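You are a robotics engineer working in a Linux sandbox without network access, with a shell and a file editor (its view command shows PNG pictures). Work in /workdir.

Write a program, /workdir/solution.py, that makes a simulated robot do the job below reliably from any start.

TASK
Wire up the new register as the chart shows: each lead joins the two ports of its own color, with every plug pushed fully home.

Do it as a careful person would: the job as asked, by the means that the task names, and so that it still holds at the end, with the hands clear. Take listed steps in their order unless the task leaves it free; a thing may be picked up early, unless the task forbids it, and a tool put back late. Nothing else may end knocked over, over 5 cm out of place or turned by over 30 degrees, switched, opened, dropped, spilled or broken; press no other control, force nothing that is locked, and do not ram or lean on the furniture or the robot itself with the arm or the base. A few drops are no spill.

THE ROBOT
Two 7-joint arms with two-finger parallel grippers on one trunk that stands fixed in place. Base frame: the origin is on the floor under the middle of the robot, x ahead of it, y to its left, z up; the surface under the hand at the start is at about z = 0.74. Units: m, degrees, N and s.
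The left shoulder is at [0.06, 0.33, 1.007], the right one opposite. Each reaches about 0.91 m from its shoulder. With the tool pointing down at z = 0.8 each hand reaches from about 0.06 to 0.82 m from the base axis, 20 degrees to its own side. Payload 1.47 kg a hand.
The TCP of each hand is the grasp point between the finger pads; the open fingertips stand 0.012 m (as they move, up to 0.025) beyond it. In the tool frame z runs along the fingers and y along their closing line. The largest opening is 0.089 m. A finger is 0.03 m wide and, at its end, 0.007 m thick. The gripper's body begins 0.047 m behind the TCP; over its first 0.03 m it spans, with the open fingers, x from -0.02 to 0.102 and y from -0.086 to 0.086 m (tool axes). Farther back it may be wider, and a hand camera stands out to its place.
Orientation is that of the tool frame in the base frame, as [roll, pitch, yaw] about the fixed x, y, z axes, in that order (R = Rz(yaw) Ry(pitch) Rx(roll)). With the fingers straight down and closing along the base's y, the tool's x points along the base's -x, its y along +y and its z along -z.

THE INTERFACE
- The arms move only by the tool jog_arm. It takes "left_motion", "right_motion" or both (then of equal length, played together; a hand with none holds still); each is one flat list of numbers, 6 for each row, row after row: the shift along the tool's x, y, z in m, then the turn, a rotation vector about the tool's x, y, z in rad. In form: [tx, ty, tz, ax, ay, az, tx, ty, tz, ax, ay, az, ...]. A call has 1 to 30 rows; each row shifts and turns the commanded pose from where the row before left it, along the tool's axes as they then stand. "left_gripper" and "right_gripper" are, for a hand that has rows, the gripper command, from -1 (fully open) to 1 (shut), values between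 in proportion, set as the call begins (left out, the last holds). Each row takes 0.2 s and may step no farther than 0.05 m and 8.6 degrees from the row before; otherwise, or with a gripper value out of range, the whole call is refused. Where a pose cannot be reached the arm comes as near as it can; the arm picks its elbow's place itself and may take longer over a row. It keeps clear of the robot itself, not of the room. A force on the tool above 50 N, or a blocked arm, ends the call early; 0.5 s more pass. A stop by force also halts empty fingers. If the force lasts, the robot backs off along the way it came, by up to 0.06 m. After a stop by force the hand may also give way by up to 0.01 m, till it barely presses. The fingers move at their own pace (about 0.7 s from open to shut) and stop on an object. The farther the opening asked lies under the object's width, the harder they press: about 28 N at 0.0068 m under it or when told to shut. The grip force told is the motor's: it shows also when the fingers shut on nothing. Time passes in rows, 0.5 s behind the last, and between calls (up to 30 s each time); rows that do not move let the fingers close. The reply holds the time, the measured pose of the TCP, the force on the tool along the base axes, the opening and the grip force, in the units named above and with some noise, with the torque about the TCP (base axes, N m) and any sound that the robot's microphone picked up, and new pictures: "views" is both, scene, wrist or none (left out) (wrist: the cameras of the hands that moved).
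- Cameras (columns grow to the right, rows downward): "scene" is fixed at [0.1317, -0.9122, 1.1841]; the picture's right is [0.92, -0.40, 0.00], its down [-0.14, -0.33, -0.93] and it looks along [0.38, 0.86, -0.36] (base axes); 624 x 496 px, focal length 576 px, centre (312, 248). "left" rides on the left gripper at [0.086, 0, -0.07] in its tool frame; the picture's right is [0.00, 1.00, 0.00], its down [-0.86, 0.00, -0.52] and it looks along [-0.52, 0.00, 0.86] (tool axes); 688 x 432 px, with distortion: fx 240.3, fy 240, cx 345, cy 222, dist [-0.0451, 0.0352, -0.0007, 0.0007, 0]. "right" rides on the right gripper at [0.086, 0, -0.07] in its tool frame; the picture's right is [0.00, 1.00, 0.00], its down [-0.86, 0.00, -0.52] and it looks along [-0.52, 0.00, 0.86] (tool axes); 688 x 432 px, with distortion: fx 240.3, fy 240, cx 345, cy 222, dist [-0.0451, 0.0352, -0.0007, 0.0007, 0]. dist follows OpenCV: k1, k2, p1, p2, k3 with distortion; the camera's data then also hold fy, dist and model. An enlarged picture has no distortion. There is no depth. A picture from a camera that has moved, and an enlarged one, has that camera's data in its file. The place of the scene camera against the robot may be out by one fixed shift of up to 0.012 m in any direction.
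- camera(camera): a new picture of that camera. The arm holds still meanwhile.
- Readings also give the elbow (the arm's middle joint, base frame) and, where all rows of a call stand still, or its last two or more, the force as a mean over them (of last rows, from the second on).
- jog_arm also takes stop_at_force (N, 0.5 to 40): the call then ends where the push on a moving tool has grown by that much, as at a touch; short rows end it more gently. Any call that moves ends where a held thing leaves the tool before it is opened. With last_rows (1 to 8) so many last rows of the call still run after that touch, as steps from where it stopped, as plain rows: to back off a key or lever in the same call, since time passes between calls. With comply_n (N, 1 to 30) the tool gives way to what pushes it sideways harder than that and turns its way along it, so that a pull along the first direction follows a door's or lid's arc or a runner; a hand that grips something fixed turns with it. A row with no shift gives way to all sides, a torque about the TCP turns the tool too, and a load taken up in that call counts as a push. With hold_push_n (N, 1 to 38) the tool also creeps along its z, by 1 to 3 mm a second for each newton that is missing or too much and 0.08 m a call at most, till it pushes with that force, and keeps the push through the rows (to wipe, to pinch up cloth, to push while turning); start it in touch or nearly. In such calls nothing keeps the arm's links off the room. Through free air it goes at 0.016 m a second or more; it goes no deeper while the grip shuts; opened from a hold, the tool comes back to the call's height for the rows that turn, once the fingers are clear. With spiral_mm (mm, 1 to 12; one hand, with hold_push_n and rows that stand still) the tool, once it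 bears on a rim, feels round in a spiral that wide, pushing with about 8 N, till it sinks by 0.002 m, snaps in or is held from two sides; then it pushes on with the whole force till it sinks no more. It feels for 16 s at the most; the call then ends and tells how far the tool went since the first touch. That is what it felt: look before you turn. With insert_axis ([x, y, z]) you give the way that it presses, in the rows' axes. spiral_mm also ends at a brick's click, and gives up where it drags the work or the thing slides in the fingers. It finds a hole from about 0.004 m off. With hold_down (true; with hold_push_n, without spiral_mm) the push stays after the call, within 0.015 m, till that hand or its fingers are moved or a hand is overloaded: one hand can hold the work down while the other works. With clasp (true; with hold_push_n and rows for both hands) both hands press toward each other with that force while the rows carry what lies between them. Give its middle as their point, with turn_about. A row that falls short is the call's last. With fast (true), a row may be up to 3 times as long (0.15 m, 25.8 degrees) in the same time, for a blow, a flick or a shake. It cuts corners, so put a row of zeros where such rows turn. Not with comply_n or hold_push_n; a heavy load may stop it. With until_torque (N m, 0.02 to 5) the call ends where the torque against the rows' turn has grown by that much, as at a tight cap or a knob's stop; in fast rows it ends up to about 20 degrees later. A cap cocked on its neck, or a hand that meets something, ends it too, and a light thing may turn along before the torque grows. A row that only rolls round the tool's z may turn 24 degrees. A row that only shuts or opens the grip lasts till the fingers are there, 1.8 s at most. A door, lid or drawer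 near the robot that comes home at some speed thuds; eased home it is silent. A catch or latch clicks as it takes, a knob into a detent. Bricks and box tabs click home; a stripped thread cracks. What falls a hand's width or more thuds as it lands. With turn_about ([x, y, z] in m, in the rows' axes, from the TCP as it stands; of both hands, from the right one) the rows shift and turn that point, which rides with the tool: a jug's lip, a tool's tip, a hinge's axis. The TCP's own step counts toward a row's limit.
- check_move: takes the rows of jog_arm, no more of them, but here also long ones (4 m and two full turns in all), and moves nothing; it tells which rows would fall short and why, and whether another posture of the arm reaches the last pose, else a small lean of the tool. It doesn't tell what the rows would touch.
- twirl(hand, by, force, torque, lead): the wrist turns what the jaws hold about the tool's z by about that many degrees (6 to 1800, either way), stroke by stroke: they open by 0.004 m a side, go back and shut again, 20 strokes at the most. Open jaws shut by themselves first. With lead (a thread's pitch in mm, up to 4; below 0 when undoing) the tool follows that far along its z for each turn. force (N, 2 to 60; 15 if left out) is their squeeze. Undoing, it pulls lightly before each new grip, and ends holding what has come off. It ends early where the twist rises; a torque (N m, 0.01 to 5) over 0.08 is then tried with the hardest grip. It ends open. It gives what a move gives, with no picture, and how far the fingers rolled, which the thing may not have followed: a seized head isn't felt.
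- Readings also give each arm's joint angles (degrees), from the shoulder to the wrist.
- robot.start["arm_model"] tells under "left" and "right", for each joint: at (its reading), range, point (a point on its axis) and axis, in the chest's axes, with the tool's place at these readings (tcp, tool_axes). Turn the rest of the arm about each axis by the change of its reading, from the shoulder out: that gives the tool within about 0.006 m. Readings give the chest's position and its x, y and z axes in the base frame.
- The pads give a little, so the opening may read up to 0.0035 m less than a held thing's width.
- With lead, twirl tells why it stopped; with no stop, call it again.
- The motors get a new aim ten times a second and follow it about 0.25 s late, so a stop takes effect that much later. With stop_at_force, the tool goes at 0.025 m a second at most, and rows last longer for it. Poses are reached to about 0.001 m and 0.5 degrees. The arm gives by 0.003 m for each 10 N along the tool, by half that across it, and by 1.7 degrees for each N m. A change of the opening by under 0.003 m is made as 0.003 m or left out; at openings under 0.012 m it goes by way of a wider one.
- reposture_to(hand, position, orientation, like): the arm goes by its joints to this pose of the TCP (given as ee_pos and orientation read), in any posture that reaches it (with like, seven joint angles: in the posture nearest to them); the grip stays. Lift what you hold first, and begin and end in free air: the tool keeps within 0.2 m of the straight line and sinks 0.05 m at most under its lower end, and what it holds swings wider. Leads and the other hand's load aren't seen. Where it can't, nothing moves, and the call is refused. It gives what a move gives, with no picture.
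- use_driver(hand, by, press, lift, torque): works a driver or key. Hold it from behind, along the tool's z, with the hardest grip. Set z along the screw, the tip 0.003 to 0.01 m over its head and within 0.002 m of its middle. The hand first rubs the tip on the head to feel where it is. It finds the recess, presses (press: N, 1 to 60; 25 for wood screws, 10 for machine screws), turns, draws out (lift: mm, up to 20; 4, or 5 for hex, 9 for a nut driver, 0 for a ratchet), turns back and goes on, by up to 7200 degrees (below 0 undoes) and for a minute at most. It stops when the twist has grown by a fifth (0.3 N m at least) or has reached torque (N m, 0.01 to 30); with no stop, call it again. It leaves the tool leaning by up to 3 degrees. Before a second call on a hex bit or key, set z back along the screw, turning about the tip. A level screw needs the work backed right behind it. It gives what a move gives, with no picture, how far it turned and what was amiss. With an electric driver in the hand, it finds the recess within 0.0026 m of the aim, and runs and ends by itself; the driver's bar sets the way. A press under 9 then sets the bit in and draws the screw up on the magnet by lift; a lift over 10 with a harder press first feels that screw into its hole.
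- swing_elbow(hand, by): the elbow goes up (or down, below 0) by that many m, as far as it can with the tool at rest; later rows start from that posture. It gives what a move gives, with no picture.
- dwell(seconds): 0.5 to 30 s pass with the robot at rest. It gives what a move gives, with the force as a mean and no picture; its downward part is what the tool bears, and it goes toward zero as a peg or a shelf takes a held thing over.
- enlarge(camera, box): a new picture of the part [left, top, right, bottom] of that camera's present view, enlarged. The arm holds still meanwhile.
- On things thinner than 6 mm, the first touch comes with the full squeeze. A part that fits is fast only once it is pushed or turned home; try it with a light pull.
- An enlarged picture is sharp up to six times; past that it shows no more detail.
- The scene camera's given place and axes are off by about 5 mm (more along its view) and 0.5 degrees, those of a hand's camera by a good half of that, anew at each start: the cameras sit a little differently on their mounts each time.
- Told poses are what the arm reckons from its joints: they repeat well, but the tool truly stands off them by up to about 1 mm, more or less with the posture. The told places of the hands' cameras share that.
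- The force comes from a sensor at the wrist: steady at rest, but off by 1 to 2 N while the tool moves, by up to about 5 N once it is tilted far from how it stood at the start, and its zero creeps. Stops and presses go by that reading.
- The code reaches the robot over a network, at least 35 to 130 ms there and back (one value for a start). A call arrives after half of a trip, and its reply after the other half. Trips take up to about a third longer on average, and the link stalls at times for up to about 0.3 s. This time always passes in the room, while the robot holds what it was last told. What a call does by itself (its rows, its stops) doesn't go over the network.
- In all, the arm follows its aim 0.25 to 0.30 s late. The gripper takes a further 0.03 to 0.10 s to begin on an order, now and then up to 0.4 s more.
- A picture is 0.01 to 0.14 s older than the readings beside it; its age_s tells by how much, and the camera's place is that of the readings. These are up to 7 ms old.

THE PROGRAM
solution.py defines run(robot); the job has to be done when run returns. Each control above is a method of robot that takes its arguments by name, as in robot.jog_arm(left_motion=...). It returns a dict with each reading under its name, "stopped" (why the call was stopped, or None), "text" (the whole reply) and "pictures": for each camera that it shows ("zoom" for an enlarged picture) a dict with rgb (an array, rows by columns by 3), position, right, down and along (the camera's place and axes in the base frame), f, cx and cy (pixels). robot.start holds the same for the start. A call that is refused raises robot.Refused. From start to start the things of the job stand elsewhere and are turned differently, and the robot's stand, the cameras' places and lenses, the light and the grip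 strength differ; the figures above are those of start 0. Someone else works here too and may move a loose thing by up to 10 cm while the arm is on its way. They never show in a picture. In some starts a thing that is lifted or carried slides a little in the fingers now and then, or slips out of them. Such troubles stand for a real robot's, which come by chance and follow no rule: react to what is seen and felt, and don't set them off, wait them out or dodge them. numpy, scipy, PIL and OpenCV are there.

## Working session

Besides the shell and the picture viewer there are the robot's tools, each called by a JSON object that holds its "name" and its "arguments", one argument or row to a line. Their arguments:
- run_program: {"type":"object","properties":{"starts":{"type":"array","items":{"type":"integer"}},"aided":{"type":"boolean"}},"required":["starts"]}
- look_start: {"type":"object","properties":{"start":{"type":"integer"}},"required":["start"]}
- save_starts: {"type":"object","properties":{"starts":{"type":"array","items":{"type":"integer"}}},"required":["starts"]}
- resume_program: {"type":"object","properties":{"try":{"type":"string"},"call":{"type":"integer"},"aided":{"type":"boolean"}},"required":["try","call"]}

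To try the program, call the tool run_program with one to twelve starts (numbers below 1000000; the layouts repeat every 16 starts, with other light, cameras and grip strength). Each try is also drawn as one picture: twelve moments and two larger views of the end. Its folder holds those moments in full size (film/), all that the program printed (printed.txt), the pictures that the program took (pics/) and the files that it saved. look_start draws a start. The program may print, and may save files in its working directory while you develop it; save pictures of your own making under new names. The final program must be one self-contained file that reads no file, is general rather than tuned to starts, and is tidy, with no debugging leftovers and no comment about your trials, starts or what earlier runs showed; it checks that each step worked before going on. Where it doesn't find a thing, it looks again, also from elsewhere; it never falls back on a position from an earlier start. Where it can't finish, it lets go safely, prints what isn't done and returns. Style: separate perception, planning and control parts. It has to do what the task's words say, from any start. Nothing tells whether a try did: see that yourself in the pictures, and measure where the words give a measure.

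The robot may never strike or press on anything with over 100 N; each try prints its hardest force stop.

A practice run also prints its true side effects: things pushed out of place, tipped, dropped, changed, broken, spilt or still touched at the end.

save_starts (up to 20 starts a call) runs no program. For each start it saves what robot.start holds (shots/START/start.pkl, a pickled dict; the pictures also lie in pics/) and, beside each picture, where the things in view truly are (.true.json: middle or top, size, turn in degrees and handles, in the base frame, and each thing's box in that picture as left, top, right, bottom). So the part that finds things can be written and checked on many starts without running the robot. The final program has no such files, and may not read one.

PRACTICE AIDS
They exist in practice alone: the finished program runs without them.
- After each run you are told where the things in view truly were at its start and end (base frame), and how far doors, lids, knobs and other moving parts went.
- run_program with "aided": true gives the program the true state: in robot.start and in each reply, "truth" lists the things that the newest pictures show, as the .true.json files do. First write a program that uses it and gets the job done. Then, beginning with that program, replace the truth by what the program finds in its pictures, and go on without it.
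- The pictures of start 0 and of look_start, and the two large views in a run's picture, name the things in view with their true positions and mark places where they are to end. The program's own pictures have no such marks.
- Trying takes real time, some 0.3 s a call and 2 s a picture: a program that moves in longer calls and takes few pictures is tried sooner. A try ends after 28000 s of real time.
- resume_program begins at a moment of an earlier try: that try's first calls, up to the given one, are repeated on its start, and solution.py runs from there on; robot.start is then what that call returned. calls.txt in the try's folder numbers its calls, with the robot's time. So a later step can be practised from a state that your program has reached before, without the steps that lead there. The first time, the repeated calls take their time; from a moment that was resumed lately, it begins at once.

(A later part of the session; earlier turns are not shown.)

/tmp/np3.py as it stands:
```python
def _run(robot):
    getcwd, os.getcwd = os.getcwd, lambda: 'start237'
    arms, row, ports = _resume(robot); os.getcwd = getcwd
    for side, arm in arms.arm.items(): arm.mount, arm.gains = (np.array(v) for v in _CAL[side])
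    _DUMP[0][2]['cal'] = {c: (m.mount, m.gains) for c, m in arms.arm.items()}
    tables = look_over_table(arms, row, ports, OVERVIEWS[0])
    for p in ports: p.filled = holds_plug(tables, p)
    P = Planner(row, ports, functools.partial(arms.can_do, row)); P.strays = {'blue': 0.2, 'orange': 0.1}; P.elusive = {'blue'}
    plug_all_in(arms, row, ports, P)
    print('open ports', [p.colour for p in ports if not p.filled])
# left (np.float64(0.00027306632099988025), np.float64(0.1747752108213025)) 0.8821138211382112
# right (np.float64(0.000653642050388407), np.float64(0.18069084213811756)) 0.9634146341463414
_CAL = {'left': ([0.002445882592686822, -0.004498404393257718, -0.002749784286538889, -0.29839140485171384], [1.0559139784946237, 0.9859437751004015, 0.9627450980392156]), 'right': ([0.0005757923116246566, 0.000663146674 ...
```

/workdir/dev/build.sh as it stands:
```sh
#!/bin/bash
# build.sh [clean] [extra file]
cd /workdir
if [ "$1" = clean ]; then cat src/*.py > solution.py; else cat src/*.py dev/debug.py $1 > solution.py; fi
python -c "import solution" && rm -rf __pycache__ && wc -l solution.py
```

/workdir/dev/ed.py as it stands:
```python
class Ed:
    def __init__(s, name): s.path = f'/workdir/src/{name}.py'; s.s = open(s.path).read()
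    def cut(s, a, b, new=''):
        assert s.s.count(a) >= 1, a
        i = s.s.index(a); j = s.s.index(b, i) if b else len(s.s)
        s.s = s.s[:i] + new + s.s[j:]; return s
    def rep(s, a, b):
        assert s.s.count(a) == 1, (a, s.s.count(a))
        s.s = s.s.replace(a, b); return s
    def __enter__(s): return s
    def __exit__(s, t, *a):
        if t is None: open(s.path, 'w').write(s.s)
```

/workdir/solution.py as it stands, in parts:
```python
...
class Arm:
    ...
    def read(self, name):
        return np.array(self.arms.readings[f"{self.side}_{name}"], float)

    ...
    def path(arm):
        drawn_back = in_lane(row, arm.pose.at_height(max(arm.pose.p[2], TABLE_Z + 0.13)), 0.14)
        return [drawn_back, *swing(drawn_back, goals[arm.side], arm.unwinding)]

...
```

{"name": "run_program", "arguments": {
  "starts": [301,317,333,349,1021,1011],
  "aided": true
}}

```text
start 301: the program ran to its end; ended at 1818 s after 969 calls; force stops 0; side effects: none; picture: runs/080_start301/film.png
truly, at the start (base frame, m): white lead middle [0.395, 0.21, 0.743]; white plug middle [0.351, 0.047, 0.746], turned 171.0 degrees; white plug middle [0.398, 0.094, 0.746], turned 171.0 degrees; blue lead middle [0.41, -0.247, 0.744]; blue plug middle [0.477, -0.094, 0.746], turned -31.0 degrees; blue plug middle [0.489, -0.159, 0.746], turned -30.0 degrees; red lead middle [0.327, 0.306, 0.743]; red plug middle [0.31, 0.138, 0.745], turned 180.0 degrees; red plug middle [0.349, 0.192, 0.745], turned 180.0 degrees; green lead middle [0.426, -0.174, 0.743]; green plug middle [0.351, -0.024, 0.745], turned 21.0 degrees; green plug middle [0.407, -0.059, 0.745], turned 22.0 degrees; orange lead middle [0.437, 0.188, 0.743]; orange plug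 middle [0.429, 0.02, 0.747], turned -156.0 degrees; orange plug middle [0.443, 0.085, 0.747], turned -156.0 degrees; yellow lead middle [0.262, -0.241, 0.743]
truly, at the end (base frame, m): white lead middle [0.424, 0.28, 0.755]; white plug middle [0.534, 0.11, 0.776], turned -90.0 degrees; white plug middle [0.534, 0.425, 0.776], turned -90.0 degrees; blue lead middle [0.442, 0.192, 0.751]; blue plug middle [0.533, 0.335, 0.776], turned -90.0 degrees; blue plug middle [0.533, 0.066, 0.775], turned -90.0 degrees; red lead middle [0.405, 0.139, 0.752]; red plug middle [0.533, 0.022, 0.776], turned -90.0 degrees; red plug middle [0.533, 0.218, 0.776], turned -90.0 degrees; green lead middle [0.438, -0.071, 0.755]; green plug middle [0.533, -0.022, 0.776], turned 90.0 degrees; green plug middle [0.533, -0.205, 0.775], turned -90.0 degrees; orange lead middle [0.425, -0.198, 0.754]; orange plug middle [0.535, -0.066, 0.775], turned -90.0 degrees; orange plug middle [0.535, -0.315, 0.776], turned -90.0 degrees; yellow lead middle [0.42, -0.272, 0.757]
blue lead: it was held back on the way; looking again.
blue lead: it was held back on the way; looking again.
blue lead: the fingers did not get a clean hold; looking again.
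blue lead: the fingers did not get a clean hold; looking again.
blue lead: it was held back on the way; looking again.
orange lead: it is not where it seemed to lie; looking again.
orange lead: the fingers were held back; looking again.
orange lead: a finger came down on something; looking again.
All leads are plugged in and pressed home.
clock 1817.5 calls 969

start 317: the program ran to its end; ended at 1728 s after 903 calls; force stops 0; side effects: none; picture: runs/080_start317/film.png
truly, at the start (base frame, m): white lead middle [0.395, 0.21, 0.743]; white plug middle [0.351, 0.047, 0.746], turned 171.0 degrees; white plug middle [0.398, 0.094, 0.746], turned 171.0 degrees; blue lead middle [0.41, -0.247, 0.744]; blue plug middle [0.477, -0.094, 0.746], turned -31.0 degrees; blue plug middle [0.489, -0.159, 0.746], turned -30.0 degrees; red lead middle [0.327, 0.306, 0.743]; red plug middle [0.31, 0.139, 0.745], turned 180.0 degrees; red plug middle [0.349, 0.193, 0.745], turned 180.0 degrees; green lead middle [0.426, -0.174, 0.743]; green plug middle [0.351, -0.024, 0.745], turned 21.0 degrees; green plug middle [0.407, -0.059, 0.745], turned 22.0 degrees; orange lead middle [0.437, 0.188, 0.743]; orange plug middle [0.429, 0.02, 0.747], turned -156.0 degrees; orange plug middle [0.443, 0.085, 0.747], turned -156.0 degrees; yellow lead middle [0.262, -0.241, 0.743]
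truly, at the end (base frame, m): white lead middle [0.428, 0.284, 0.758]; white plug middle [0.534, 0.11, 0.776], turned -90.0 degrees; white plug middle [0.534, 0.425, 0.776], turned -90.0 degrees; blue lead middle [0.437, 0.148, 0.76]; blue plug middle [0.533, 0.335, 0.776], turned -90.0 degrees; blue plug middle [0.533, 0.066, 0.775], turned -90.0 degrees; red lead middle [0.403, 0.123, 0.754]; red plug middle [0.533, 0.022, 0.776], turned -90.0 degrees; red plug middle [0.533, 0.218, 0.776], turned -90.0 degrees; green lead middle [0.424, -0.096, 0.765]; green plug middle [0.533, -0.022, 0.776], turned -90.0 degrees; green plug middle [0.533, -0.205, 0.776], turned -90.0 degrees; orange lead middle [0.415, -0.168, 0.757]; orange plug middle [0.535, -0.315, 0.776], turned -90.0 degrees; orange plug middle [0.535, -0.066, 0.776], turned -90.0 degrees; yellow lead middle [0.422, -0.275, 0.755]
blue lead: it was held back on the way; looking again.
blue lead: it is not where it seemed to lie; looking again.
orange lead: it was held back on the way; looking again.
green lead: there is no room for the fingers; looking again.
green lead: a finger came down on something; looking again.
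green lead: the plug lies on its side; looking again.
green lead: it slipped out of the fingers; looking again.
green lead: it was held back on the way; looking again.
green lead: the plug lies on its side; looking again.
green lead: it was held back on the way; looking again.
green lead: the fingers were held back; looking again.
All leads are plugged in and pressed home.
clock 1727.6 calls 903

start 333: the program ran to its end; ended at 1818 s after 943 calls; force stops 0; side effects: none; picture: runs/080_start333/film.png
truly, at the start (base frame, m): white lead middle [0.395, 0.21, 0.743]; white plug middle [0.351, 0.047, 0.746], turned 171.0 degrees; white plug middle [0.398, 0.094, 0.746], turned 171.0 degrees; blue lead middle [0.41, -0.247, 0.744]; blue plug middle [0.477, -0.094, 0.746], turned -31.0 degrees; blue plug middle [0.489, -0.159, 0.746], turned -30.0 degrees; red lead middle [0.327, 0.306, 0.743]; red plug middle [0.31, 0.139, 0.745], turned 180.0 degrees; red plug middle [0.349, 0.193, 0.745], turned 180.0 degrees; green lead middle [0.426, -0.174, 0.743]; green plug middle [0.351, -0.024, 0.745], turned 21.0 degrees; green plug middle [0.407, -0.059, 0.745], turned 22.0 degrees; orange lead middle [0.437, 0.188, 0.743]; orange plug middle [0.429, 0.02, 0.747], turned -156.0 degrees; orange plug middle [0.443, 0.085, 0.747], turned -156.0 degrees; yellow lead middle [0.262, -0.241, 0.743]
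truly, at the end (base frame, m): white lead middle [0.447, 0.26, 0.76]; white plug middle [0.534, 0.425, 0.776], turned -90.0 degrees; white plug middle [0.534, 0.11, 0.776], turned -90.0 degrees; blue lead middle [0.447, 0.142, 0.757]; blue plug middle [0.533, 0.335, 0.776], turned -90.0 degrees; blue plug middle [0.533, 0.066, 0.776], turned -90.0 degrees; red lead middle [0.411, 0.156, 0.754]; red plug middle [0.533, 0.022, 0.776], turned -90.0 degrees; red plug middle [0.533, 0.218, 0.776], turned -90.0 degrees; green lead middle [0.459, -0.045, 0.759]; green plug middle [0.533, -0.022, 0.776], turned -90.0 degrees; green plug middle [0.533, -0.205, 0.775], turned -90.0 degrees; orange lead middle [0.425, -0.198, 0.765]; orange plug middle [0.535, -0.066, 0.776], turned 90.0 degrees; orange plug middle [0.535, -0.315, 0.776], turned -90.0 degrees; yellow lead middle [0.419, -0.266, 0.755]
blue lead: it was held back on the way; looking again.
blue lead: it was held back on the way; looking again.
blue lead: it was held back on the way; looking again.
blue lead: there is no room for the fingers; looking again.
blue lead: it was held back on the way; looking again.
blue lead: it was held back on the way; looking again.
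blue lead: it is not where it seemed to lie; looking again.
blue lead: it is not where it seemed to lie; looking again.
blue lead: it is not where it seemed to lie; looking again.
orange lead: the fingers were held back; looking again.
orange lead: it is not where it seemed to lie; looking again.
orange lead: the fingers did not get a clean hold; looking again.
green lead: the plug lies on its side; looking again.
green lead: it is not where it seemed to lie; looking again.
All leads are plugged in and pressed home.
clock 1817.4 calls 943

start 349: the program ran to its end; ended at 1035 s after 596 calls; force stops 0; side effects: none; picture: runs/080_start349/film.png
truly, at the start (base frame, m): white lead middle [0.395, 0.21, 0.743]; white plug middle [0.351, 0.047, 0.746], turned 171.0 degrees; white plug middle [0.398, 0.094, 0.746], turned 171.0 degrees; blue lead middle [0.41, -0.247, 0.744]; blue plug middle [0.477, -0.094, 0.746], turned -31.0 degrees; blue plug middle [0.489, -0.159, 0.746], turned -30.0 degrees; red lead middle [0.327, 0.306, 0.743]; red plug middle [0.31, 0.138, 0.745], turned 180.0 degrees; red plug middle [0.349, 0.192, 0.745], turned 180.0 degrees; green lead middle [0.426, -0.174, 0.743]; green plug middle [0.351, -0.024, 0.745], turned 21.0 degrees; green plug middle [0.407, -0.059, 0.745], turned 22.0 degrees; orange lead middle [0.437, 0.188, 0.743]; orange plug middle [0.429, 0.02, 0.747], turned -156.0 degrees; orange plug middle [0.443, 0.085, 0.747], turned -156.0 degrees; yellow lead middle [0.262, -0.241, 0.743]
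truly, at the end (base frame, m): white lead middle [0.442, 0.257, 0.762]; white plug middle [0.534, 0.425, 0.776], turned -90.0 degrees; white plug middle [0.534, 0.11, 0.776], turned -90.0 degrees; blue lead middle [0.424, 0.199, 0.76]; blue plug middle [0.533, 0.335, 0.776], turned -90.0 degrees; blue plug middle [0.533, 0.066, 0.776], turned -90.0 degrees; red lead middle [0.41, 0.156, 0.754]; red plug middle [0.533, 0.022, 0.776], turned -90.0 degrees; red plug middle [0.533, 0.218, 0.776], turned -90.0 degrees; green lead middle [0.44, -0.075, 0.76]; green plug middle [0.533, -0.022, 0.776], turned -90.0 degrees; green plug middle [0.533, -0.205, 0.776], turned -90.0 degrees; orange lead middle [0.414, -0.17, 0.754]; orange plug middle [0.535, -0.315, 0.776], turned -90.0 degrees; orange plug middle [0.535, -0.066, 0.776], turned -90.0 degrees; yellow lead middle [0.42, -0.272, 0.758]
All leads are plugged in and pressed home.
clock 1034.6 calls 596

start 1021: the program ran to its end; ended at 1789 s after 978 calls; force stops 0; side effects: none; picture: runs/080_start1021/film.png
truly, at the start (base frame, m): white lead middle [0.395, 0.21, 0.743]; white plug middle [0.351, 0.047, 0.746], turned 171.0 degrees; white plug middle [0.398, 0.094, 0.746], turned 171.0 degrees; blue lead middle [0.41, -0.247, 0.744]; blue plug middle [0.477, -0.094, 0.746], turned -31.0 degrees; blue plug middle [0.489, -0.159, 0.746], turned -30.0 degrees; red lead middle [0.327, 0.306, 0.743]; red plug middle [0.31, 0.138, 0.745], turned 180.0 degrees; red plug middle [0.349, 0.192, 0.745], turned 180.0 degrees; green lead middle [0.426, -0.174, 0.743]; green plug middle [0.351, -0.024, 0.745], turned 21.0 degrees; green plug middle [0.407, -0.059, 0.745], turned 22.0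 degrees; orange lead middle [0.437, 0.188, 0.743]; orange plug middle [0.429, 0.02, 0.747], turned -156.0 degrees; orange plug middle [0.443, 0.085, 0.747], turned -156.0 degrees; yellow lead middle [0.262, -0.241, 0.743]
truly, at the end (base frame, m): white lead middle [0.473, 0.261, 0.764]; white plug middle [0.534, 0.425, 0.776], turned -90.0 degrees; white plug middle [0.534, 0.11, 0.776], turned -90.0 degrees; blue lead middle [0.456, 0.136, 0.762]; blue plug middle [0.533, 0.335, 0.776], turned -90.0 degrees; blue plug middle [0.533, 0.066, 0.776], turned -90.0 degrees; red lead middle [0.412, 0.1, 0.753]; red plug middle [0.533, 0.022, 0.776], turned -90.0 degrees; red plug middle [0.533, 0.218, 0.775], turned -90.0 degrees; green lead middle [0.456, -0.052, 0.761]; green plug middle [0.533, -0.022, 0.776], turned 90.0 degrees; green plug middle [0.533, -0.205, 0.775], turned -90.0 degrees; orange lead middle [0.413, -0.168, 0.755]; orange plug middle [0.535, -0.315, 0.776], turned -90.0 degrees; orange plug middle [0.535, -0.066, 0.776], turned -90.0 degrees; yellow lead middle [0.42, -0.273, 0.757]
blue lead: the fingers did not get a clean hold; looking again.
blue lead: it slipped out of the fingers; looking again.
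blue lead: it was held back on the way; looking again.
blue lead: it was held back on the way; looking again.
blue lead: the fingers did not get a clean hold; looking again.
blue lead: the fingers did not get a clean hold; looking again.
blue lead: it was held back on the way; looking again.
blue lead: the fingers did not get a clean hold; looking again.
blue lead: the fingers did not get a clean hold; looking again.
blue lead: it was held back on the way; looking again.
blue lead: it was held back on the way; looking again.
blue lead: a finger came down on something; looking again.
green lead: the plug lies on its side; looking again.
All leads are plugged in and pressed home.
clock 1788.4 calls 978

start 1011: the program ran to its end; ended at 1070 s after 596 calls; force stops 0; side effects: none; picture: runs/080_start1011/film.png
truly, at the start (base frame, m): white lead middle [0.584, 0.041, 0.743]; white plug middle [0.507, -0.111, 0.746], turned 164.0 degrees; white plug middle [0.553, -0.065, 0.747], turned 150.0 degrees; blue lead middle [0.634, -0.375, 0.743]; blue plug middle [0.579, -0.218, 0.745], turned 20.0 degrees; blue plug middle [0.634, -0.256, 0.745], turned 20.0 degrees; red lead middle [0.41, 0.041, 0.742]; red plug middle [0.437, -0.125, 0.745], turned -165.0 degrees; red plug middle [0.461, -0.063, 0.745], turned -165.0 degrees; green lead middle [0.515, -0.47, 0.743]; green plug middle [0.51, -0.302, 0.745], turned -4.0 degrees; green plug middle [0.545, -0.358, 0.745], turned -4.0 degrees; orange lead middle [0.562, 0.092, 0.745]; orange plug middle [0.62, -0.065, 0.747], turned -150.0 degrees; orange plug middle [0.632, -0.006, 0.747], turned -157.0 degrees; yellow lead middle [0.451, -0.43, 0.743]
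truly, at the end (base frame, m): white lead middle [0.596, 0.055, 0.763]; white plug middle [0.684, -0.09, 0.776], turned -5.0 degrees; white plug middle [0.684, 0.225, 0.776], turned -90.0 degrees; blue lead middle [0.563, -0.021, 0.756]; blue plug middle [0.683, 0.135, 0.776], turned -90.0 degrees; blue plug middle [0.683, -0.134, 0.775], turned -90.0 degrees; red lead middle [0.568, -0.036, 0.754]; red plug middle [0.683, -0.178, 0.776], turned -90.0 degrees; red plug middle [0.683, 0.018, 0.776], turned -90.0 degrees; green lead middle [0.552, -0.334, 0.754]; green plug middle [0.683, -0.222, 0.776], turned -90.0 degrees; green plug middle [0.683, -0.405, 0.776], turned -90.0 degrees; orange lead middle [0.557, -0.384, 0.754]; orange plug middle [0.685, -0.515, 0.776], turned -90.0 degrees; orange plug middle [0.685, -0.266, 0.776], turned -90.0 degrees; yellow lead middle [0.57, -0.473, 0.757]
All leads are plugged in and pressed home.
clock 1069.7 calls 596
```

```bash
cd /workdir && for r in runs/080*; do echo $r jobs $(grep -c "^choose_job" $r/log.txt) looks $(grep -c "^find_plug_aloft" $r/log.txt); grep -v "^   #" $r/log.txt | grep -E "^(find_plug_aloft: \[|choose_job|do_job)" | grep -A2 "^find_plug" | grep -v "^--" | cut -c1-150; done; python - <<'E'
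import re,glob,numpy as np
for f in sorted(glob.glob('/workdir/runs/080*/log.txt')):
    F=[(np.linalg.norm(eval(m)),l[:12]) for l in open(f) for m in re.findall(r' F(\[[^]]*\])',l)]
    print(f[14:28],[(round(a),b.split()[0]) for a,b in sorted(F)[-4:]])
E
python dev/yel.py 080
```

```text
runs/080_start1011 jobs 15 looks 0
runs/080_start1021 jobs 32 looks 0
runs/080_start301 jobs 25 looks 16
runs/080_start317 jobs 28 looks 1
find_plug_aloft: [389.8, -27.2, 755.8] [-33.0, -3.6, -70.6] side True truth [('blue plug', [0.39, -0.028, 0.755], 26.0, 94)] (3.3s)
choose_job: right blue[390.0, -27.0]h-71SIDE body[397.0, -47.0] s0 t0 rev e0 c0.20 -> Handover [442.0, 64.0]h0 turns -71 71 cost 0.13 (1.7s)
do_job: OK (1.0s)
runs/080_start333 jobs 31 looks 9
find_plug_aloft: [526.9, 88.9, 759.6] [-33.8, 42.2, 70.2] side True truth [('blue plug', [0.528, 0.09, 0.76], -63.0, 49)] (3.7s)
choose_job: left blue[530.0, 84.0]h103 CABLE[390.0, 76.0] s0 t0 rev e0 c1.48 -> PlugMove [412.0, -6.0]h31 turns -48 -72 cost 0.41 (2.0s)
do_job: OK (0.5s)
find_plug_aloft: [468.3, 50.1, 759.9] [5.6, 51.8, 1.9] side False truth [('blue plug', [0.469, 0.051, 0.76], -90.0, 39)] (4.1s)
choose_job: left blue[469.0, 43.0]h49 CABLE[386.0, 7.0] s0 t0 rev e0 c1.72 -> PlugMove [387.0, 103.0]h49 turns -45 -0 cost 0.01 (2.0s)
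do_job: SETBACK it is not where it seemed to lie
find_plug_aloft: [467.8, 51.0, 759.3] [7.6, 50.6, 1.5] side False truth [('blue plug', [0.469, 0.051, 0.76], -90.0, 39)] (4.1s)
choose_job: left blue[469.0, 43.0]h49 CABLE[386.0, 7.0] s0 t0 rev e0 c2.65 -> PlugMove [387.0, 103.0]h49 turns -45 -0 cost 0.01 (2.1s)
do_job: SETBACK it is not where it seemed to lie
find_plug_aloft: [468.3, 50.5, 760.3] [2.6, 50.4, 1.4] side False truth [('blue plug', [0.469, 0.051, 0.76], -90.0, 39)] (3.7s)
choose_job: right orange[425.0, 24.0]h-82 body[424.0, 29.0] s0 t5 e-20 c2.12 -> Tow [535.0, -317.0]h-0 turns 98 82 cost 0.11 (2.2s)
do_job: SETBACK the fingers were held back
find_plug_aloft: [472.2, 36.6, 752.2] [-0.0, 24.0, -13.9] side False truth [('blue plug', [0.473, 0.037, 0.752], -104.0, 65)] (4.1s)
choose_job: right blue[472.0, 37.0]h-14 body[468.0, 38.0] s0 t13 e0 c0.46 -> Insertion [536.0, 62.0]h-0 turns 166 14 cost 0.17 (2.1s)
do_job: OK (1.6s)
find_plug_aloft: [377.0, 26.5, 764.1] [-8.7, 18.0, 64.0] side False truth [('orange plug', [0.379, 0.028, 0.764], 158.0, 70)] (4.3s)
choose_job: left orange[377.0, 26.0]h64 body[375.0, 22.0] s0 t5 e0 c0.30 -> Insertion [536.0, -69.0]h-0 turns -115 -64 cost 0.12 (1.8s)
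do_job: SETBACK the fingers did not get a clean hold
find_plug_aloft: [357.4, 25.4, 757.3] [0.5, -12.8, 65.0] side True truth [('orange plug', [0.359, 0.027, 0.758], 59.0, 103)] (4.6s)
choose_job: right orange[357.0, 25.0]h65SIDE body[366.0, 44.0] s0 t0 rev e0 c0.20 -> Handover [442.0, -68.0]h-0 turns 65 -65 cost 0.12 (1.6s)
do_job: OK (0.9s)
runs/080_start349 jobs 13 looks 0
080_start1011/ [(29, '#588'), (30, '#354'), (31, '#318'), (31, '#543')]
080_start1021/ [(32, '#176'), (33, '#362'), (33, '#852'), (34, '#72')]
080_start301/l [(33, '#709'), (34, '#877'), (35, '#861'), (37, '#878')]
080_start317/l [(28, '#892'), (29, '#141'), (29, '#433'), (29, '#893')]
080_start333/l [(27, '#499'), (28, '#910'), (31, '#911'), (32, '#500')]
080_start349/l [(34, '#503'), (34, '#293'), (36, '#294'), (36, '#504')]
1011 645_right yellow minus orange line, mm: [-0.5 -0.1]
1021 1038_right yellow minus orange line, mm: [-0.5  0. ]
301 1031_right yellow minus orange line, mm: [-0.9  0.3]
317 962_right yellow minus orange line, mm: [-0.3  0.1]
333 1003_right yellow minus orange line, mm: [-0.2  0.1]
349 645_right yellow minus orange line, mm: [-0.6  0.3]
```

View /tmp/a.png

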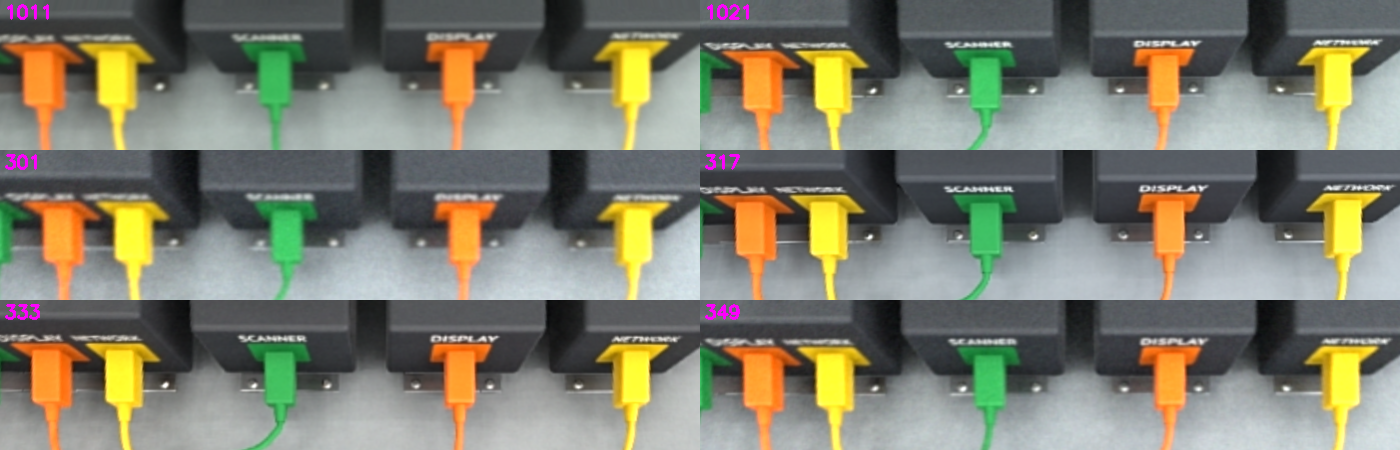

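```bash
cd /workdir && python - <<'E'
import sys; sys.path.insert(0,'dev')
from ed import Ed
with Ed('40_plan') as e:
    e.rep('''        elif job.ends_in_port:
            self.elusive.discard(colour)
''', '')
    e.rep('''how they are held off the table."""
''', '''how they are held off the table."""
        self.elusive = {plug.colour for plug in aloft.values() if plug}
''')
    e.rep("# the colours of plugs that were not where the overview put them", "# the colours of plugs that are held off the table, or were not where they seemed to lie")
E
sed -n 1,30p src/00_head.py; awk 'length>120{print FILENAME": "FNR}' src/*.py; dev/build.sh clean; python -m pyflakes solution.py 2>&1 | head; python - <<'E'
import ast,re
s=open('/workdir/solution.py').read(); t=ast.parse(s)
names=[n.name for n in ast.walk(t) if isinstance(n,(ast.FunctionDef,ast.ClassDef))]+[x.id for n in t.body if isinstance(n,ast.Assign) for tg in n.targets for x in ast.walk(tg) if isinstance(x,ast.Name)]
print('unused',[n for n in names if len(re.findall(r'\b'+n+r'\b',s))<2])
print(re.findall(r'(?i).*\b(?:truth|pickle|open\(|debug|trial run|earlier|start \d).*',s))
E
```

```text
"""Wires up the register: each lead is plugged into the two ports of its own colour.

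The hand cameras are first calibrated on the robot's own fingertips and the row of ports is
surveyed. Then, plug by plug: look at the table, choose a plug, a port and a hand, pick the plug
up from above, line it up with the port in one enlarged picture and push it in till it snaps.
A plug that is covered, out of reach or badly turned is first moved to a better place, a lead that
lies far from its ports is towed out from under the others, and a plug that lies on its side is
passed to the other hand. Whatever goes wrong, the plug is laid down and the table is looked at anew.
Last, every plug is pressed home once more, since a tug on its lead may have drawn it out a little.

Frames: a plug's x runs toward its tip, from the middle of its body; a port's x runs into the
device, from the middle of the hole; z is up in both. Units are m, degrees and N.
"""

import functools
import heapq
import itertools
from collections import Counter
from dataclasses import dataclass, field, replace

import cv2
import numpy as np
from scipy import ndimage, optimize
from scipy.spatial.transform import Rotation

# ----------------------------------------------------------------------------
# The things of the job and the hand
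# ----------------------------------------------------------------------------


2360 solution.py
python3.13: No module named pyflakes
unused ['run', '__matmul__']
[]
```

```bash
cd /workdir && python - <<'E'
import sys; sys.path.insert(0,'dev')
from ed import Ed
with Ed('00_head') as e:
    e.rep('''passed to the other hand. Whatever goes wrong, the plug is laid down and the table is looked at anew.
''', '''passed to the other hand. A plug that other leads hold off the table is found from three sides and
taken as it hangs. Whatever goes wrong, the plug is laid down and the table is looked at anew.
''')
E
python dev/res.py 062_237:221:10 /tmp/np3.py
```

```text
2483 solution.py
```

{"name": "resume_program", "arguments": {
  "try": "074_start1021",
  "call": 571,
  "aided": true
}}

```text
start 1021: the program ran to its end; ended at 1295 s after 108 calls; force stops 0; side effects: none; picture: runs/081_start1021/film.png
truly, at the start (base frame, m): white lead middle [0.395, 0.21, 0.743]; white plug middle [0.351, 0.047, 0.746], turned 171.0 degrees; white plug middle [0.398, 0.094, 0.746], turned 171.0 degrees; blue lead middle [0.41, -0.247, 0.744]; blue plug middle [0.477, -0.094, 0.746], turned -31.0 degrees; blue plug middle [0.489, -0.159, 0.746], turned -30.0 degrees; red lead middle [0.327, 0.306, 0.743]; red plug middle [0.31, 0.138, 0.745], turned 180.0 degrees; red plug middle [0.349, 0.192, 0.745], turned 180.0 degrees; green lead middle [0.426, -0.174, 0.743]; green plug middle [0.351, -0.024, 0.745], turned 21.0 degrees; green plug middle [0.407, -0.059, 0.745], turned 22.0 degrees; orange lead middle [0.437, 0.188, 0.743]; orange plug middle [0.429, 0.02, 0.747], turned -156.0 degrees; orange plug middle [0.443, 0.085, 0.747], turned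 -156.0 degrees; yellow lead middle [0.262, -0.241, 0.743]
truly, at the end (base frame, m): white lead middle [0.445, 0.259, 0.765]; white plug middle [0.534, 0.425, 0.776], turned -89.0 degrees; white plug middle [0.534, 0.11, 0.776], turned -90.0 degrees; blue lead middle [0.435, 0.174, 0.763]; blue plug middle [0.533, 0.334, 0.776], turned -88.0 degrees; blue plug middle [0.533, 0.066, 0.777], turned -89.0 degrees; red lead middle [0.417, 0.16, 0.754]; red plug middle [0.533, 0.022, 0.776], turned -90.0 degrees; red plug middle [0.533, 0.218, 0.775], turned -90.0 degrees; green lead middle [0.48, -0.031, 0.771]; green plug middle [0.532, -0.021, 0.776], turned 88.0 degrees; green plug middle [0.533, -0.204, 0.776], turned -93.0 degrees; orange lead middle [0.413, -0.168, 0.756]; orange plug middle [0.535, -0.315, 0.776], turned -90.0 degrees; orange plug middle [0.535, -0.066, 0.776], turned -90.0 degrees; yellow lead middle [0.42, -0.272, 0.757]
blue lead: it was held back on the way; looking again.
open ports []
clock 1294.5 calls 108
```

```bash
cd /workdir; grep -v "^   #" runs/081*/log.txt | grep -E "^(find_plug|choose|do_job|Trace)" | cut -c1-150
```

```text
find_plug_aloft: [385.0, -27.9, 757.1] [-42.9, -15.5, -48.2] side True truth [('blue plug', [0.385, -0.027, 0.757], -124.0, 105)] (4.6s)
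choose_job: left blue[385.0, -28.0]h-48SIDE body[399.0, -43.0] s0 t0 rev e0 c0.20 -> Handover [440.0, 67.0]h0 turns -48 48 cost 0.11 (0.2s)
do_job: SETBACK it was held back on the way
find_plug_aloft: [392.3, 17.3, 769.6] [23.2, -40.1, 19.8] side False truth [('blue plug', [0.393, 0.018, 0.77], -54.0, 127)] (3.3s)
choose_job: left blue[392.0, 17.0]h20 body[389.0, 16.0] s0 t5 e0 c0.30 -> Insertion [534.0, 67.0]h0 turns -162 -20 cost 0.16 (0.1s)
do_job: OK (2.5s)
```

```bash
cd /workdir && dev/build.sh clean && cp solution.py old/final_v20.py && rm -rf old/src_v20 && cp -r src old/src_v20 && md5sum solution.py && ls runs shots | grep -E "10(2[4-9]|3[0-9])$" | wc -l
```

```text
2361 solution.py
3a0af5a72f4348064778965d536b3059  solution.py
0
```

{"name": "run_program", "arguments": {
  "starts": [1024,1025,1026,1027,1028,1029,1030,1031]
}}

```text
start 1024: the program ran to its end; ended at 1108 s after 599 calls; force stops 0; side effects: none; picture: runs/082_start1024/film.png
truly, at the start (base frame, m): white lead middle [0.402, 0.199, 0.743]; white plug middle [0.426, 0.032, 0.746], turned -166.0 degrees; white plug middle [0.451, 0.094, 0.746], turned -166.0 degrees; blue lead middle [0.531, -0.299, 0.743]; blue plug middle [0.492, -0.135, 0.745], turned 8.0 degrees; blue plug middle [0.537, -0.184, 0.745], turned 8.0 degrees; red lead middle [0.327, 0.037, 0.743]; red plug middle [0.344, -0.131, 0.745], turned -168.0 degrees; red plug middle [0.371, -0.07, 0.745], turned -168.0 degrees; green lead middle [0.405, -0.393, 0.743]; green plug middle [0.425, -0.226, 0.745], turned -13.0 degrees; green plug middle [0.45, -0.287, 0.745], turned -13.0 degrees; orange lead middle [0.493, 0.157, 0.743]; orange plug middle [0.526, -0.011, 0.747], turned -163.0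 degrees; orange plug middle [0.548, 0.052, 0.747], turned -163.0 degrees; yellow lead middle [0.351, -0.403, 0.744]
truly, at the end (base frame, m): white lead middle [0.472, 0.174, 0.753]; white plug middle [0.583, 0.01, 0.775], turned -90.0 degrees; white plug middle [0.584, 0.325, 0.775], turned -90.0 degrees; blue lead middle [0.462, 0.085, 0.757]; blue plug middle [0.583, 0.235, 0.776], turned -90.0 degrees; blue plug middle [0.583, -0.034, 0.776], turned -90.0 degrees; red lead middle [0.453, 0.04, 0.756]; red plug middle [0.583, -0.078, 0.776], turned -90.0 degrees; red plug middle [0.583, 0.118, 0.776], turned -90.0 degrees; green lead middle [0.504, -0.29, 0.761]; green plug middle [0.583, -0.305, 0.776], turned -90.0 degrees; green plug middle [0.583, -0.122, 0.776], turned -90.0 degrees; orange lead middle [0.457, -0.279, 0.754]; orange plug middle [0.585, -0.415, 0.776], turned -90.0 degrees; orange plug middle [0.585, -0.166, 0.775], turned -90.0 degrees; yellow lead middle [0.488, -0.364, 0.761]
green lead: the fingers did not get a clean hold; looking again.
All leads are plugged in and pressed home.

start 1025: the program ran to its end; ended at 1632 s after 892 calls; force stops 2, the hardest at 65 N; side effects: none; picture: runs/082_start1025/film.png
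truly, at the start (base frame, m): white lead middle [0.457, 0.227, 0.743]; white plug middle [0.429, 0.061, 0.746], turned 177.0 degrees; white plug middle [0.471, 0.112, 0.746], turned 177.0 degrees; blue lead middle [0.455, -0.395, 0.743]; blue plug middle [0.541, -0.253, 0.745], turned -37.0 degrees; blue plug middle [0.542, -0.316, 0.745], turned -38.0 degrees; red lead middle [0.363, 0.145, 0.743]; red plug middle [0.334, -0.021, 0.745], turned 176.0 degrees; red plug middle [0.377, 0.03, 0.745], turned 176.0 degrees; green lead middle [0.538, -0.255, 0.745]; green plug middle [0.478, -0.102, 0.745], turned 21.0 degrees; green plug middle [0.534, -0.138, 0.745], turned 21.0 degrees; orange lead middle [0.52, 0.154, 0.743]; orange plug middle [0.509, -0.016, 0.747], turned -178.0 degrees; orange plug middle [0.546, 0.039, 0.747], turned -178.0 degrees; yellow lead middle [0.373, -0.365, 0.744]
truly, at the end (base frame, m): white lead middle [0.474, 0.149, 0.758]; white plug middle [0.584, 0.01, 0.775], turned -90.0 degrees; white plug middle [0.584, 0.325, 0.776], turned -90.0 degrees; blue lead middle [0.461, 0.091, 0.756]; blue plug middle [0.583, 0.235, 0.776], turned -90.0 degrees; blue plug middle [0.583, -0.034, 0.776], turned -89.0 degrees; red lead middle [0.455, 0.042, 0.757]; red plug middle [0.583, -0.078, 0.776], turned -90.0 degrees; red plug middle [0.583, 0.118, 0.776], turned -90.0 degrees; green lead middle [0.506, -0.262, 0.76]; green plug middle [0.583, -0.305, 0.776], turned -90.0 degrees; green plug middle [0.583, -0.122, 0.776], turned -90.0 degrees; orange lead middle [0.473, -0.295, 0.755]; orange plug middle [0.585, -0.415, 0.776], turned -90.0 degrees; orange plug middle [0.585, -0.166, 0.776], turned -90.0 degrees; yellow lead middle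 [0.469, -0.369, 0.754]
blue lead: there is no room for the fingers; looking again.
blue lead: a finger came down on something; looking again.
green lead: it slipped out of the fingers; looking again.
green lead: there is no room for the fingers; looking again.
green lead: there is no room for the fingers; looking again.
green lead: the fingers did not get a clean hold; looking again.
green lead: the plug lies on its side; looking again.
green lead: a finger came down on something; looking again.
All leads are plugged in and pressed home.

start 1026: the program ran to its end; ended at 1017 s after 573 calls; force stops 0; side effects: none; picture: runs/082_start1026/film.png
truly, at the start (base frame, m): white lead middle [0.498, 0.234, 0.743]; white plug middle [0.467, 0.062, 0.746], turned 175.0 degrees; white plug middle [0.509, 0.128, 0.746], turned 172.0 degrees; blue lead middle [0.547, -0.282, 0.743]; blue plug middle [0.545, -0.114, 0.745], turned -5.0 degrees; blue plug middle [0.579, -0.171, 0.745], turned -5.0 degrees; red lead middle [0.367, 0.131, 0.743]; red plug middle [0.387, -0.036, 0.745], turned -167.0 degrees; red plug middle [0.413, 0.025, 0.745], turned -167.0 degrees; green lead middle [0.455, -0.309, 0.743]; green plug middle [0.465, -0.14, 0.745], turned -9.0 degrees; green plug middle [0.495, -0.2, 0.745], turned -9.0 degrees; orange lead middle [0.549, 0.201, 0.744]; orange plug middle [0.537, 0.032, 0.747], turned -179.0 degrees; orange plug middle [0.575, 0.084, 0.747], turned -178.0 degrees; yellow lead middle [0.37, -0.316, 0.743]
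truly, at the end (base frame, m): white lead middle [0.535, 0.222, 0.755]; white plug middle [0.634, 0.06, 0.776], turned -90.0 degrees; white plug middle [0.634, 0.375, 0.776], turned -90.0 degrees; blue lead middle [0.511, 0.137, 0.757]; blue plug middle [0.633, 0.285, 0.776], turned -90.0 degrees; blue plug middle [0.633, 0.016, 0.776], turned -90.0 degrees; red lead middle [0.505, 0.093, 0.755]; red plug middle [0.633, -0.028, 0.776], turned -90.0 degrees; red plug middle [0.633, 0.168, 0.776], turned -90.0 degrees; green lead middle [0.503, -0.184, 0.753]; green plug middle [0.633, -0.072, 0.776], turned -90.0 degrees; green plug middle [0.633, -0.255, 0.776], turned -90.0 degrees; orange lead middle [0.512, -0.257, 0.757]; orange plug middle [0.635, -0.365, 0.776], turned -90.0 degrees; orange plug middle [0.635, -0.116, 0.776], turned -90.0 degrees; yellow lead middle [0.519, -0.311, 0.757]
All leads are plugged in and pressed home.

start 1027: the program ran to its end; ended at 1071 s after 591 calls; force stops 0; side effects: none; picture: runs/082_start1027/film.png
truly, at the start (base frame, m): white lead middle [0.584, 0.041, 0.743]; white plug middle [0.507, -0.111, 0.746], turned 164.0 degrees; white plug middle [0.553, -0.065, 0.747], turned 150.0 degrees; blue lead middle [0.634, -0.375, 0.743]; blue plug middle [0.579, -0.218, 0.745], turned 20.0 degrees; blue plug middle [0.634, -0.256, 0.745], turned 20.0 degrees; red lead middle [0.41, 0.041, 0.742]; red plug middle [0.437, -0.125, 0.745], turned -165.0 degrees; red plug middle [0.461, -0.063, 0.745], turned -165.0 degrees; green lead middle [0.515, -0.47, 0.743]; green plug middle [0.51, -0.302, 0.745], turned -4.0 degrees; green plug middle [0.545, -0.358, 0.745], turned -4.0 degrees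; orange lead middle [0.562, 0.092, 0.745]; orange plug middle [0.62, -0.065, 0.747], turned -150.0 degrees; orange plug middle [0.632, -0.006, 0.747], turned -157.0 degrees; yellow lead middle [0.451, -0.43, 0.743]
truly, at the end (base frame, m): white lead middle [0.607, 0.054, 0.758]; white plug middle [0.684, -0.09, 0.776], turned 90.0 degrees; white plug middle [0.684, 0.225, 0.776], turned -90.0 degrees; blue lead middle [0.566, -0.016, 0.757]; blue plug middle [0.683, 0.135, 0.776], turned -90.0 degrees; blue plug middle [0.683, -0.134, 0.776], turned -90.0 degrees; red lead middle [0.563, -0.06, 0.76]; red plug middle [0.683, -0.178, 0.776], turned -90.0 degrees; red plug middle [0.683, 0.018, 0.776], turned -90.0 degrees; green lead middle [0.552, -0.333, 0.754]; green plug middle [0.683, -0.222, 0.776], turned -90.0 degrees; green plug middle [0.683, -0.405, 0.776], turned -90.0 degrees; orange lead middle [0.556, -0.382, 0.755]; orange plug middle [0.685, -0.515, 0.776], turned -90.0 degrees; orange plug middle [0.685, -0.266, 0.776], turned -90.0 degrees; yellow lead middle [0.57, -0.472, 0.757]
All leads are plugged in and pressed home.

start 1028: the program ran to its end; ended at 2255 s after 1253 calls; force stops 1, the hardest at 70 N; side effects: none; picture: runs/082_start1028/film.png
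truly, at the start (base frame, m): white lead middle [0.348, 0.159, 0.753]; white plug middle [0.43, 0.02, 0.746], turned -85.0 degrees; white plug middle [0.429, 0.075, 0.746], turned 102.0 degrees; blue lead middle [0.458, -0.337, 0.743]; blue plug middle [0.496, -0.173, 0.745], turned -18.0 degrees; blue plug middle [0.515, -0.236, 0.745], turned -20.0 degrees; red lead middle [0.269, 0.195, 0.724]; red plug middle [0.346, 0.033, 0.745], turned -155.0 degrees; red plug middle [0.334, 0.138, 0.746], turned -162.0 degrees; green lead middle [0.401, -0.342, 0.743]; green plug middle [0.372, -0.176, 0.745], turned 4.0 degrees; green plug middle [0.415, -0.227, 0.745], turned 3.0 degrees; orange lead middle [0.48, 0.094, 0.743]; orange plug middle [0.501, -0.076, 0.747], turned -167.0 degrees; orange plug middle [0.527, -0.014, 0.747], turned -167.0 degrees; yellow lead middle [0.282, -0.411, 0.736]
truly, at the end (base frame, m): white lead middle [0.472, 0.174, 0.758]; white plug middle [0.584, 0.01, 0.776], turned -90.0 degrees; white plug middle [0.584, 0.325, 0.776], turned -61.0 degrees; blue lead middle [0.526, 0.031, 0.766]; blue plug middle [0.583, 0.235, 0.776], turned -89.0 degrees; blue plug middle [0.583, -0.034, 0.776], turned 90.0 degrees; red lead middle [0.454, 0.039, 0.755]; red plug middle [0.583, -0.078, 0.776], turned -90.0 degrees; red plug middle [0.583, 0.118, 0.775], turned -90.0 degrees; green lead middle [0.519, -0.174, 0.759]; green plug middle [0.583, -0.122, 0.776], turned -90.0 degrees; green plug middle [0.583, -0.305, 0.776], turned -90.0 degrees; orange lead middle [0.482, -0.252, 0.754]; orange plug middle [0.585, -0.415, 0.776], turned -90.0 degrees; orange plug middle [0.585, -0.166, 0.776], turned -90.0 degrees; yellow lead middle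 [0.479, -0.364, 0.755]
blue lead: the plug lies on its side; looking again.
orange lead: it was held back on the way; looking again.
orange lead: the fingers did not get a clean hold; looking again.
orange lead: the plug lies on its side; looking again.
orange lead: the plug lies flat; looking again.
green lead: the fingers did not get a clean hold; looking again.
green lead: the fingers did not get a clean hold; looking again.
yellow lead: it was held back on the way; looking again.
yellow lead: a finger came down on something; looking again.
yellow lead: a finger came down on something; looking again.
green lead: it is not where it seemed to lie; looking again.
yellow lead: a finger came down on something; looking again.
yellow lead: a finger came down on something; looking again.
green lead: the fingers did not get a clean hold; looking again.
green lead: the plug lies on its side; looking again.
yellow lead: it was held back on the way; looking again.
yellow lead: it was held back on the way; looking again.
yellow lead: the fingers did not get a clean hold; looking again.
yellow lead: it was held back on the way; looking again.
yellow lead: the plug did not go in; looking again.
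All leads are plugged in and pressed home.

start 1029: the program ran to its end; ended at 1059 s after 605 calls; force stops 0; side effects: none; picture: runs/082_start1029/film.png
truly, at the start (base frame, m): white lead middle [0.455, 0.025, 0.743]; white plug middle [0.441, -0.137, 0.746], turned 171.0 degrees; white plug middle [0.488, -0.09, 0.746], turned 171.0 degrees; blue lead middle [0.519, -0.348, 0.743]; blue plug middle [0.5, -0.18, 0.745], turned 1.0 degrees; blue plug middle [0.54, -0.234, 0.745], turned 1.0 degrees; red lead middle [0.334, 0.128, 0.743]; red plug middle [0.352, -0.04, 0.745], turned -168.0 degrees; red plug middle [0.379, 0.021, 0.745], turned -168.0 degrees; green lead middle [0.425, -0.34, 0.743]; green plug middle [0.39, -0.175, 0.745], turned 6.0 degrees; green plug middle [0.434, -0.224, 0.745], turned 6.0 degrees; orange lead middle [0.553, 0.16, 0.743]; orange plug middle [0.501, 0.005, 0.747], turned 155.0 degrees; orange plug middle [0.559, 0.037, 0.747], turned 155.0 degrees; yellow lead middle [0.373, -0.362, 0.743]
truly, at the end (base frame, m): white lead middle [0.471, 0.158, 0.757]; white plug middle [0.584, 0.01, 0.776], turned -90.0 degrees; white plug middle [0.584, 0.325, 0.776], turned -90.0 degrees; blue lead middle [0.465, 0.107, 0.758]; blue plug middle [0.583, 0.235, 0.776], turned -90.0 degrees; blue plug middle [0.583, -0.034, 0.776], turned -90.0 degrees; red lead middle [0.456, 0.042, 0.756]; red plug middle [0.583, -0.078, 0.776], turned -90.0 degrees; red plug middle [0.583, 0.118, 0.776], turned -90.0 degrees; green lead middle [0.453, -0.236, 0.753]; green plug middle [0.583, -0.122, 0.776], turned -90.0 degrees; green plug middle [0.583, -0.305, 0.776], turned -90.0 degrees; orange lead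 middle [0.456, -0.287, 0.756]; orange plug middle [0.585, -0.415, 0.776], turned -90.0 degrees; orange plug middle [0.585, -0.166, 0.776], turned -90.0 degrees; yellow lead middle [0.47, -0.373, 0.757]
orange lead: the fingers were held back; looking again.
All leads are plugged in and pressed home.

start 1030: the program ran to its end; ended at 1014 s after 578 calls; force stops 0; side effects: none; picture: runs/082_start1030/film.png
truly, at the start (base frame, m): white lead middle [0.48, 0.267, 0.743]; white plug middle [0.531, 0.106, 0.746], turned -156.0 degrees; white plug middle [0.546, 0.171, 0.746], turned -156.0 degrees; blue lead middle [0.628, -0.274, 0.743]; blue plug middle [0.593, -0.112, 0.745], turned 12.0 degrees; blue plug middle [0.643, -0.156, 0.745], turned 12.0 degrees; red lead middle [0.407, 0.231, 0.742]; red plug middle [0.456, 0.069, 0.745], turned -157.0 degrees; red plug middle [0.471, 0.134, 0.745], turned -157.0 degrees; green lead middle [0.459, -0.334, 0.743]; green plug middle [0.518, -0.176, 0.745], turned -26.0 degrees; green plug middle [0.529, -0.242, 0.745], turned -26.0 degrees; orange lead middle [0.611, 0.144, 0.743]; orange plug middle [0.561, -0.019, 0.747], turned 169.0 degrees; orange plug middle [0.61, 0.026, 0.747], turned 169.0 degrees; yellow lead middle [0.406, -0.257, 0.742]
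truly, at the end (base frame, m): white lead middle [0.572, 0.224, 0.756]; white plug middle [0.684, 0.06, 0.776], turned -90.0 degrees; white plug middle [0.684, 0.375, 0.776], turned -90.0 degrees; blue lead middle [0.56, 0.145, 0.76]; blue plug middle [0.684, 0.285, 0.776], turned -90.0 degrees; blue plug middle [0.683, 0.016, 0.776], turned -90.0 degrees; red lead middle [0.553, 0.085, 0.754]; red plug middle [0.683, -0.028, 0.776], turned -90.0 degrees; red plug middle [0.683, 0.168, 0.776], turned -90.0 degrees; green lead middle [0.554, -0.185, 0.753]; green plug middle [0.683, -0.072, 0.776], turned -90.0 degrees; green plug middle [0.683, -0.255, 0.776], turned -90.0 degrees; orange lead middle [0.563, -0.247, 0.757]; orange plug middle [0.685, -0.365, 0.776], turned -90.0 degrees; orange plug middle [0.685, -0.116, 0.776], turned -90.0 degrees; yellow lead middle [0.57, -0.311, 0.756]
white lead: it was held back on the way; looking again.
All leads are plugged in and pressed home.

start 1031: the program ran to its end; ended at 995 s after 560 calls; force stops 0; side effects: none; picture: runs/082_start1031/film.png
truly, at the start (base frame, m): white lead middle [0.355, 0.015, 0.743]; white plug middle [0.375, -0.151, 0.746], turned -170.0 degrees; white plug middle [0.401, -0.094, 0.746], turned -166.0 degrees; blue lead middle [0.549, -0.261, 0.743]; blue plug middle [0.463, -0.123, 0.745], turned 36.0 degrees; blue plug middle [0.527, -0.144, 0.745], turned 36.0 degrees; red lead middle [0.285, 0.119, 0.736]; red plug middle [0.336, -0.04, 0.745], turned -158.0 degrees; red plug middle [0.352, 0.024, 0.746], turned -155.0 degrees; green lead middle [0.47, -0.387, 0.743]; green plug middle [0.39, -0.239, 0.745], turned 23.0 degrees; green plug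 middle [0.447, -0.274, 0.745], turned 23.0 degrees; orange lead middle [0.542, 0.1, 0.743]; orange plug middle [0.513, -0.068, 0.747], turned 176.0 degrees; orange plug middle [0.556, -0.017, 0.747], turned 176.0 degrees; yellow lead middle [0.365, -0.457, 0.743]
truly, at the end (base frame, m): white lead middle [0.471, 0.12, 0.754]; white plug middle [0.584, -0.04, 0.776], turned -90.0 degrees; white plug middle [0.584, 0.275, 0.775], turned -90.0 degrees; blue lead middle [0.469, 0.055, 0.757]; blue plug middle [0.583, 0.185, 0.776], turned -90.0 degrees; blue plug middle [0.583, -0.084, 0.776], turned -90.0 degrees; red lead middle [0.454, -0.009, 0.754]; red plug middle [0.583, -0.128, 0.776], turned -90.0 degrees; red plug middle [0.583, 0.068, 0.776], turned -90.0 degrees; green lead middle [0.453, -0.285, 0.755]; green plug middle [0.583, -0.172, 0.776], turned -90.0 degrees; green plug middle [0.583, -0.355, 0.776], turned -90.0 degrees; orange lead middle [0.458, -0.332, 0.755]; orange plug middle [0.585, -0.465, 0.776], turned -90.0 degrees; orange plug middle [0.585, -0.216, 0.775], turned -90.0 degrees; yellow lead middle [0.47, -0.422, 0.758]
red lead: there is no room for the fingers; looking again.
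All leads are plugged in and pressed home.
```

```bash
cd /workdir && md5sum solution.py && python dev/yel.py 082; cat runs/0[4-8]*/log.txt | grep -o "stopped in.*" | sed 's/[0-9.]\+/N/g; s/left\|right/S/g' | cut -c1-130 | sort | uniq -c | sort -rn | head -12
```

```text
3a0af5a72f4348064778965d536b3059  solution.py
1024 651_right yellow minus orange line, mm: [-0.5  0.4]
1025 949_right yellow minus orange line, mm: [-0.5  0.1]
1026 622_right yellow minus orange line, mm: [-0.7  0.1]
1027 639_right yellow minus orange line, mm: [-0.3  0.1]
1028 1318_right yellow minus orange line, mm: [-0.7  0.1]
1029 655_right yellow minus orange line, mm: [-0.5  0.2]
1030 626_right yellow minus orange line, mm: [-0.4  0.1]
1031 608_right yellow minus orange line, mm: [-0.2  0.5]
   1074 stopped in row N (S hand): the force on the tool changed by as much as was asked; the commanded pose now lies on the row's line, a
     10 stopped in row N (S hand): the held thing S the tool; the commanded pose is now the measured one
      2 stopped in row N (S hand): the force on the tool passed its limit at N N (the readings are from after the stop); the commanded pos
```

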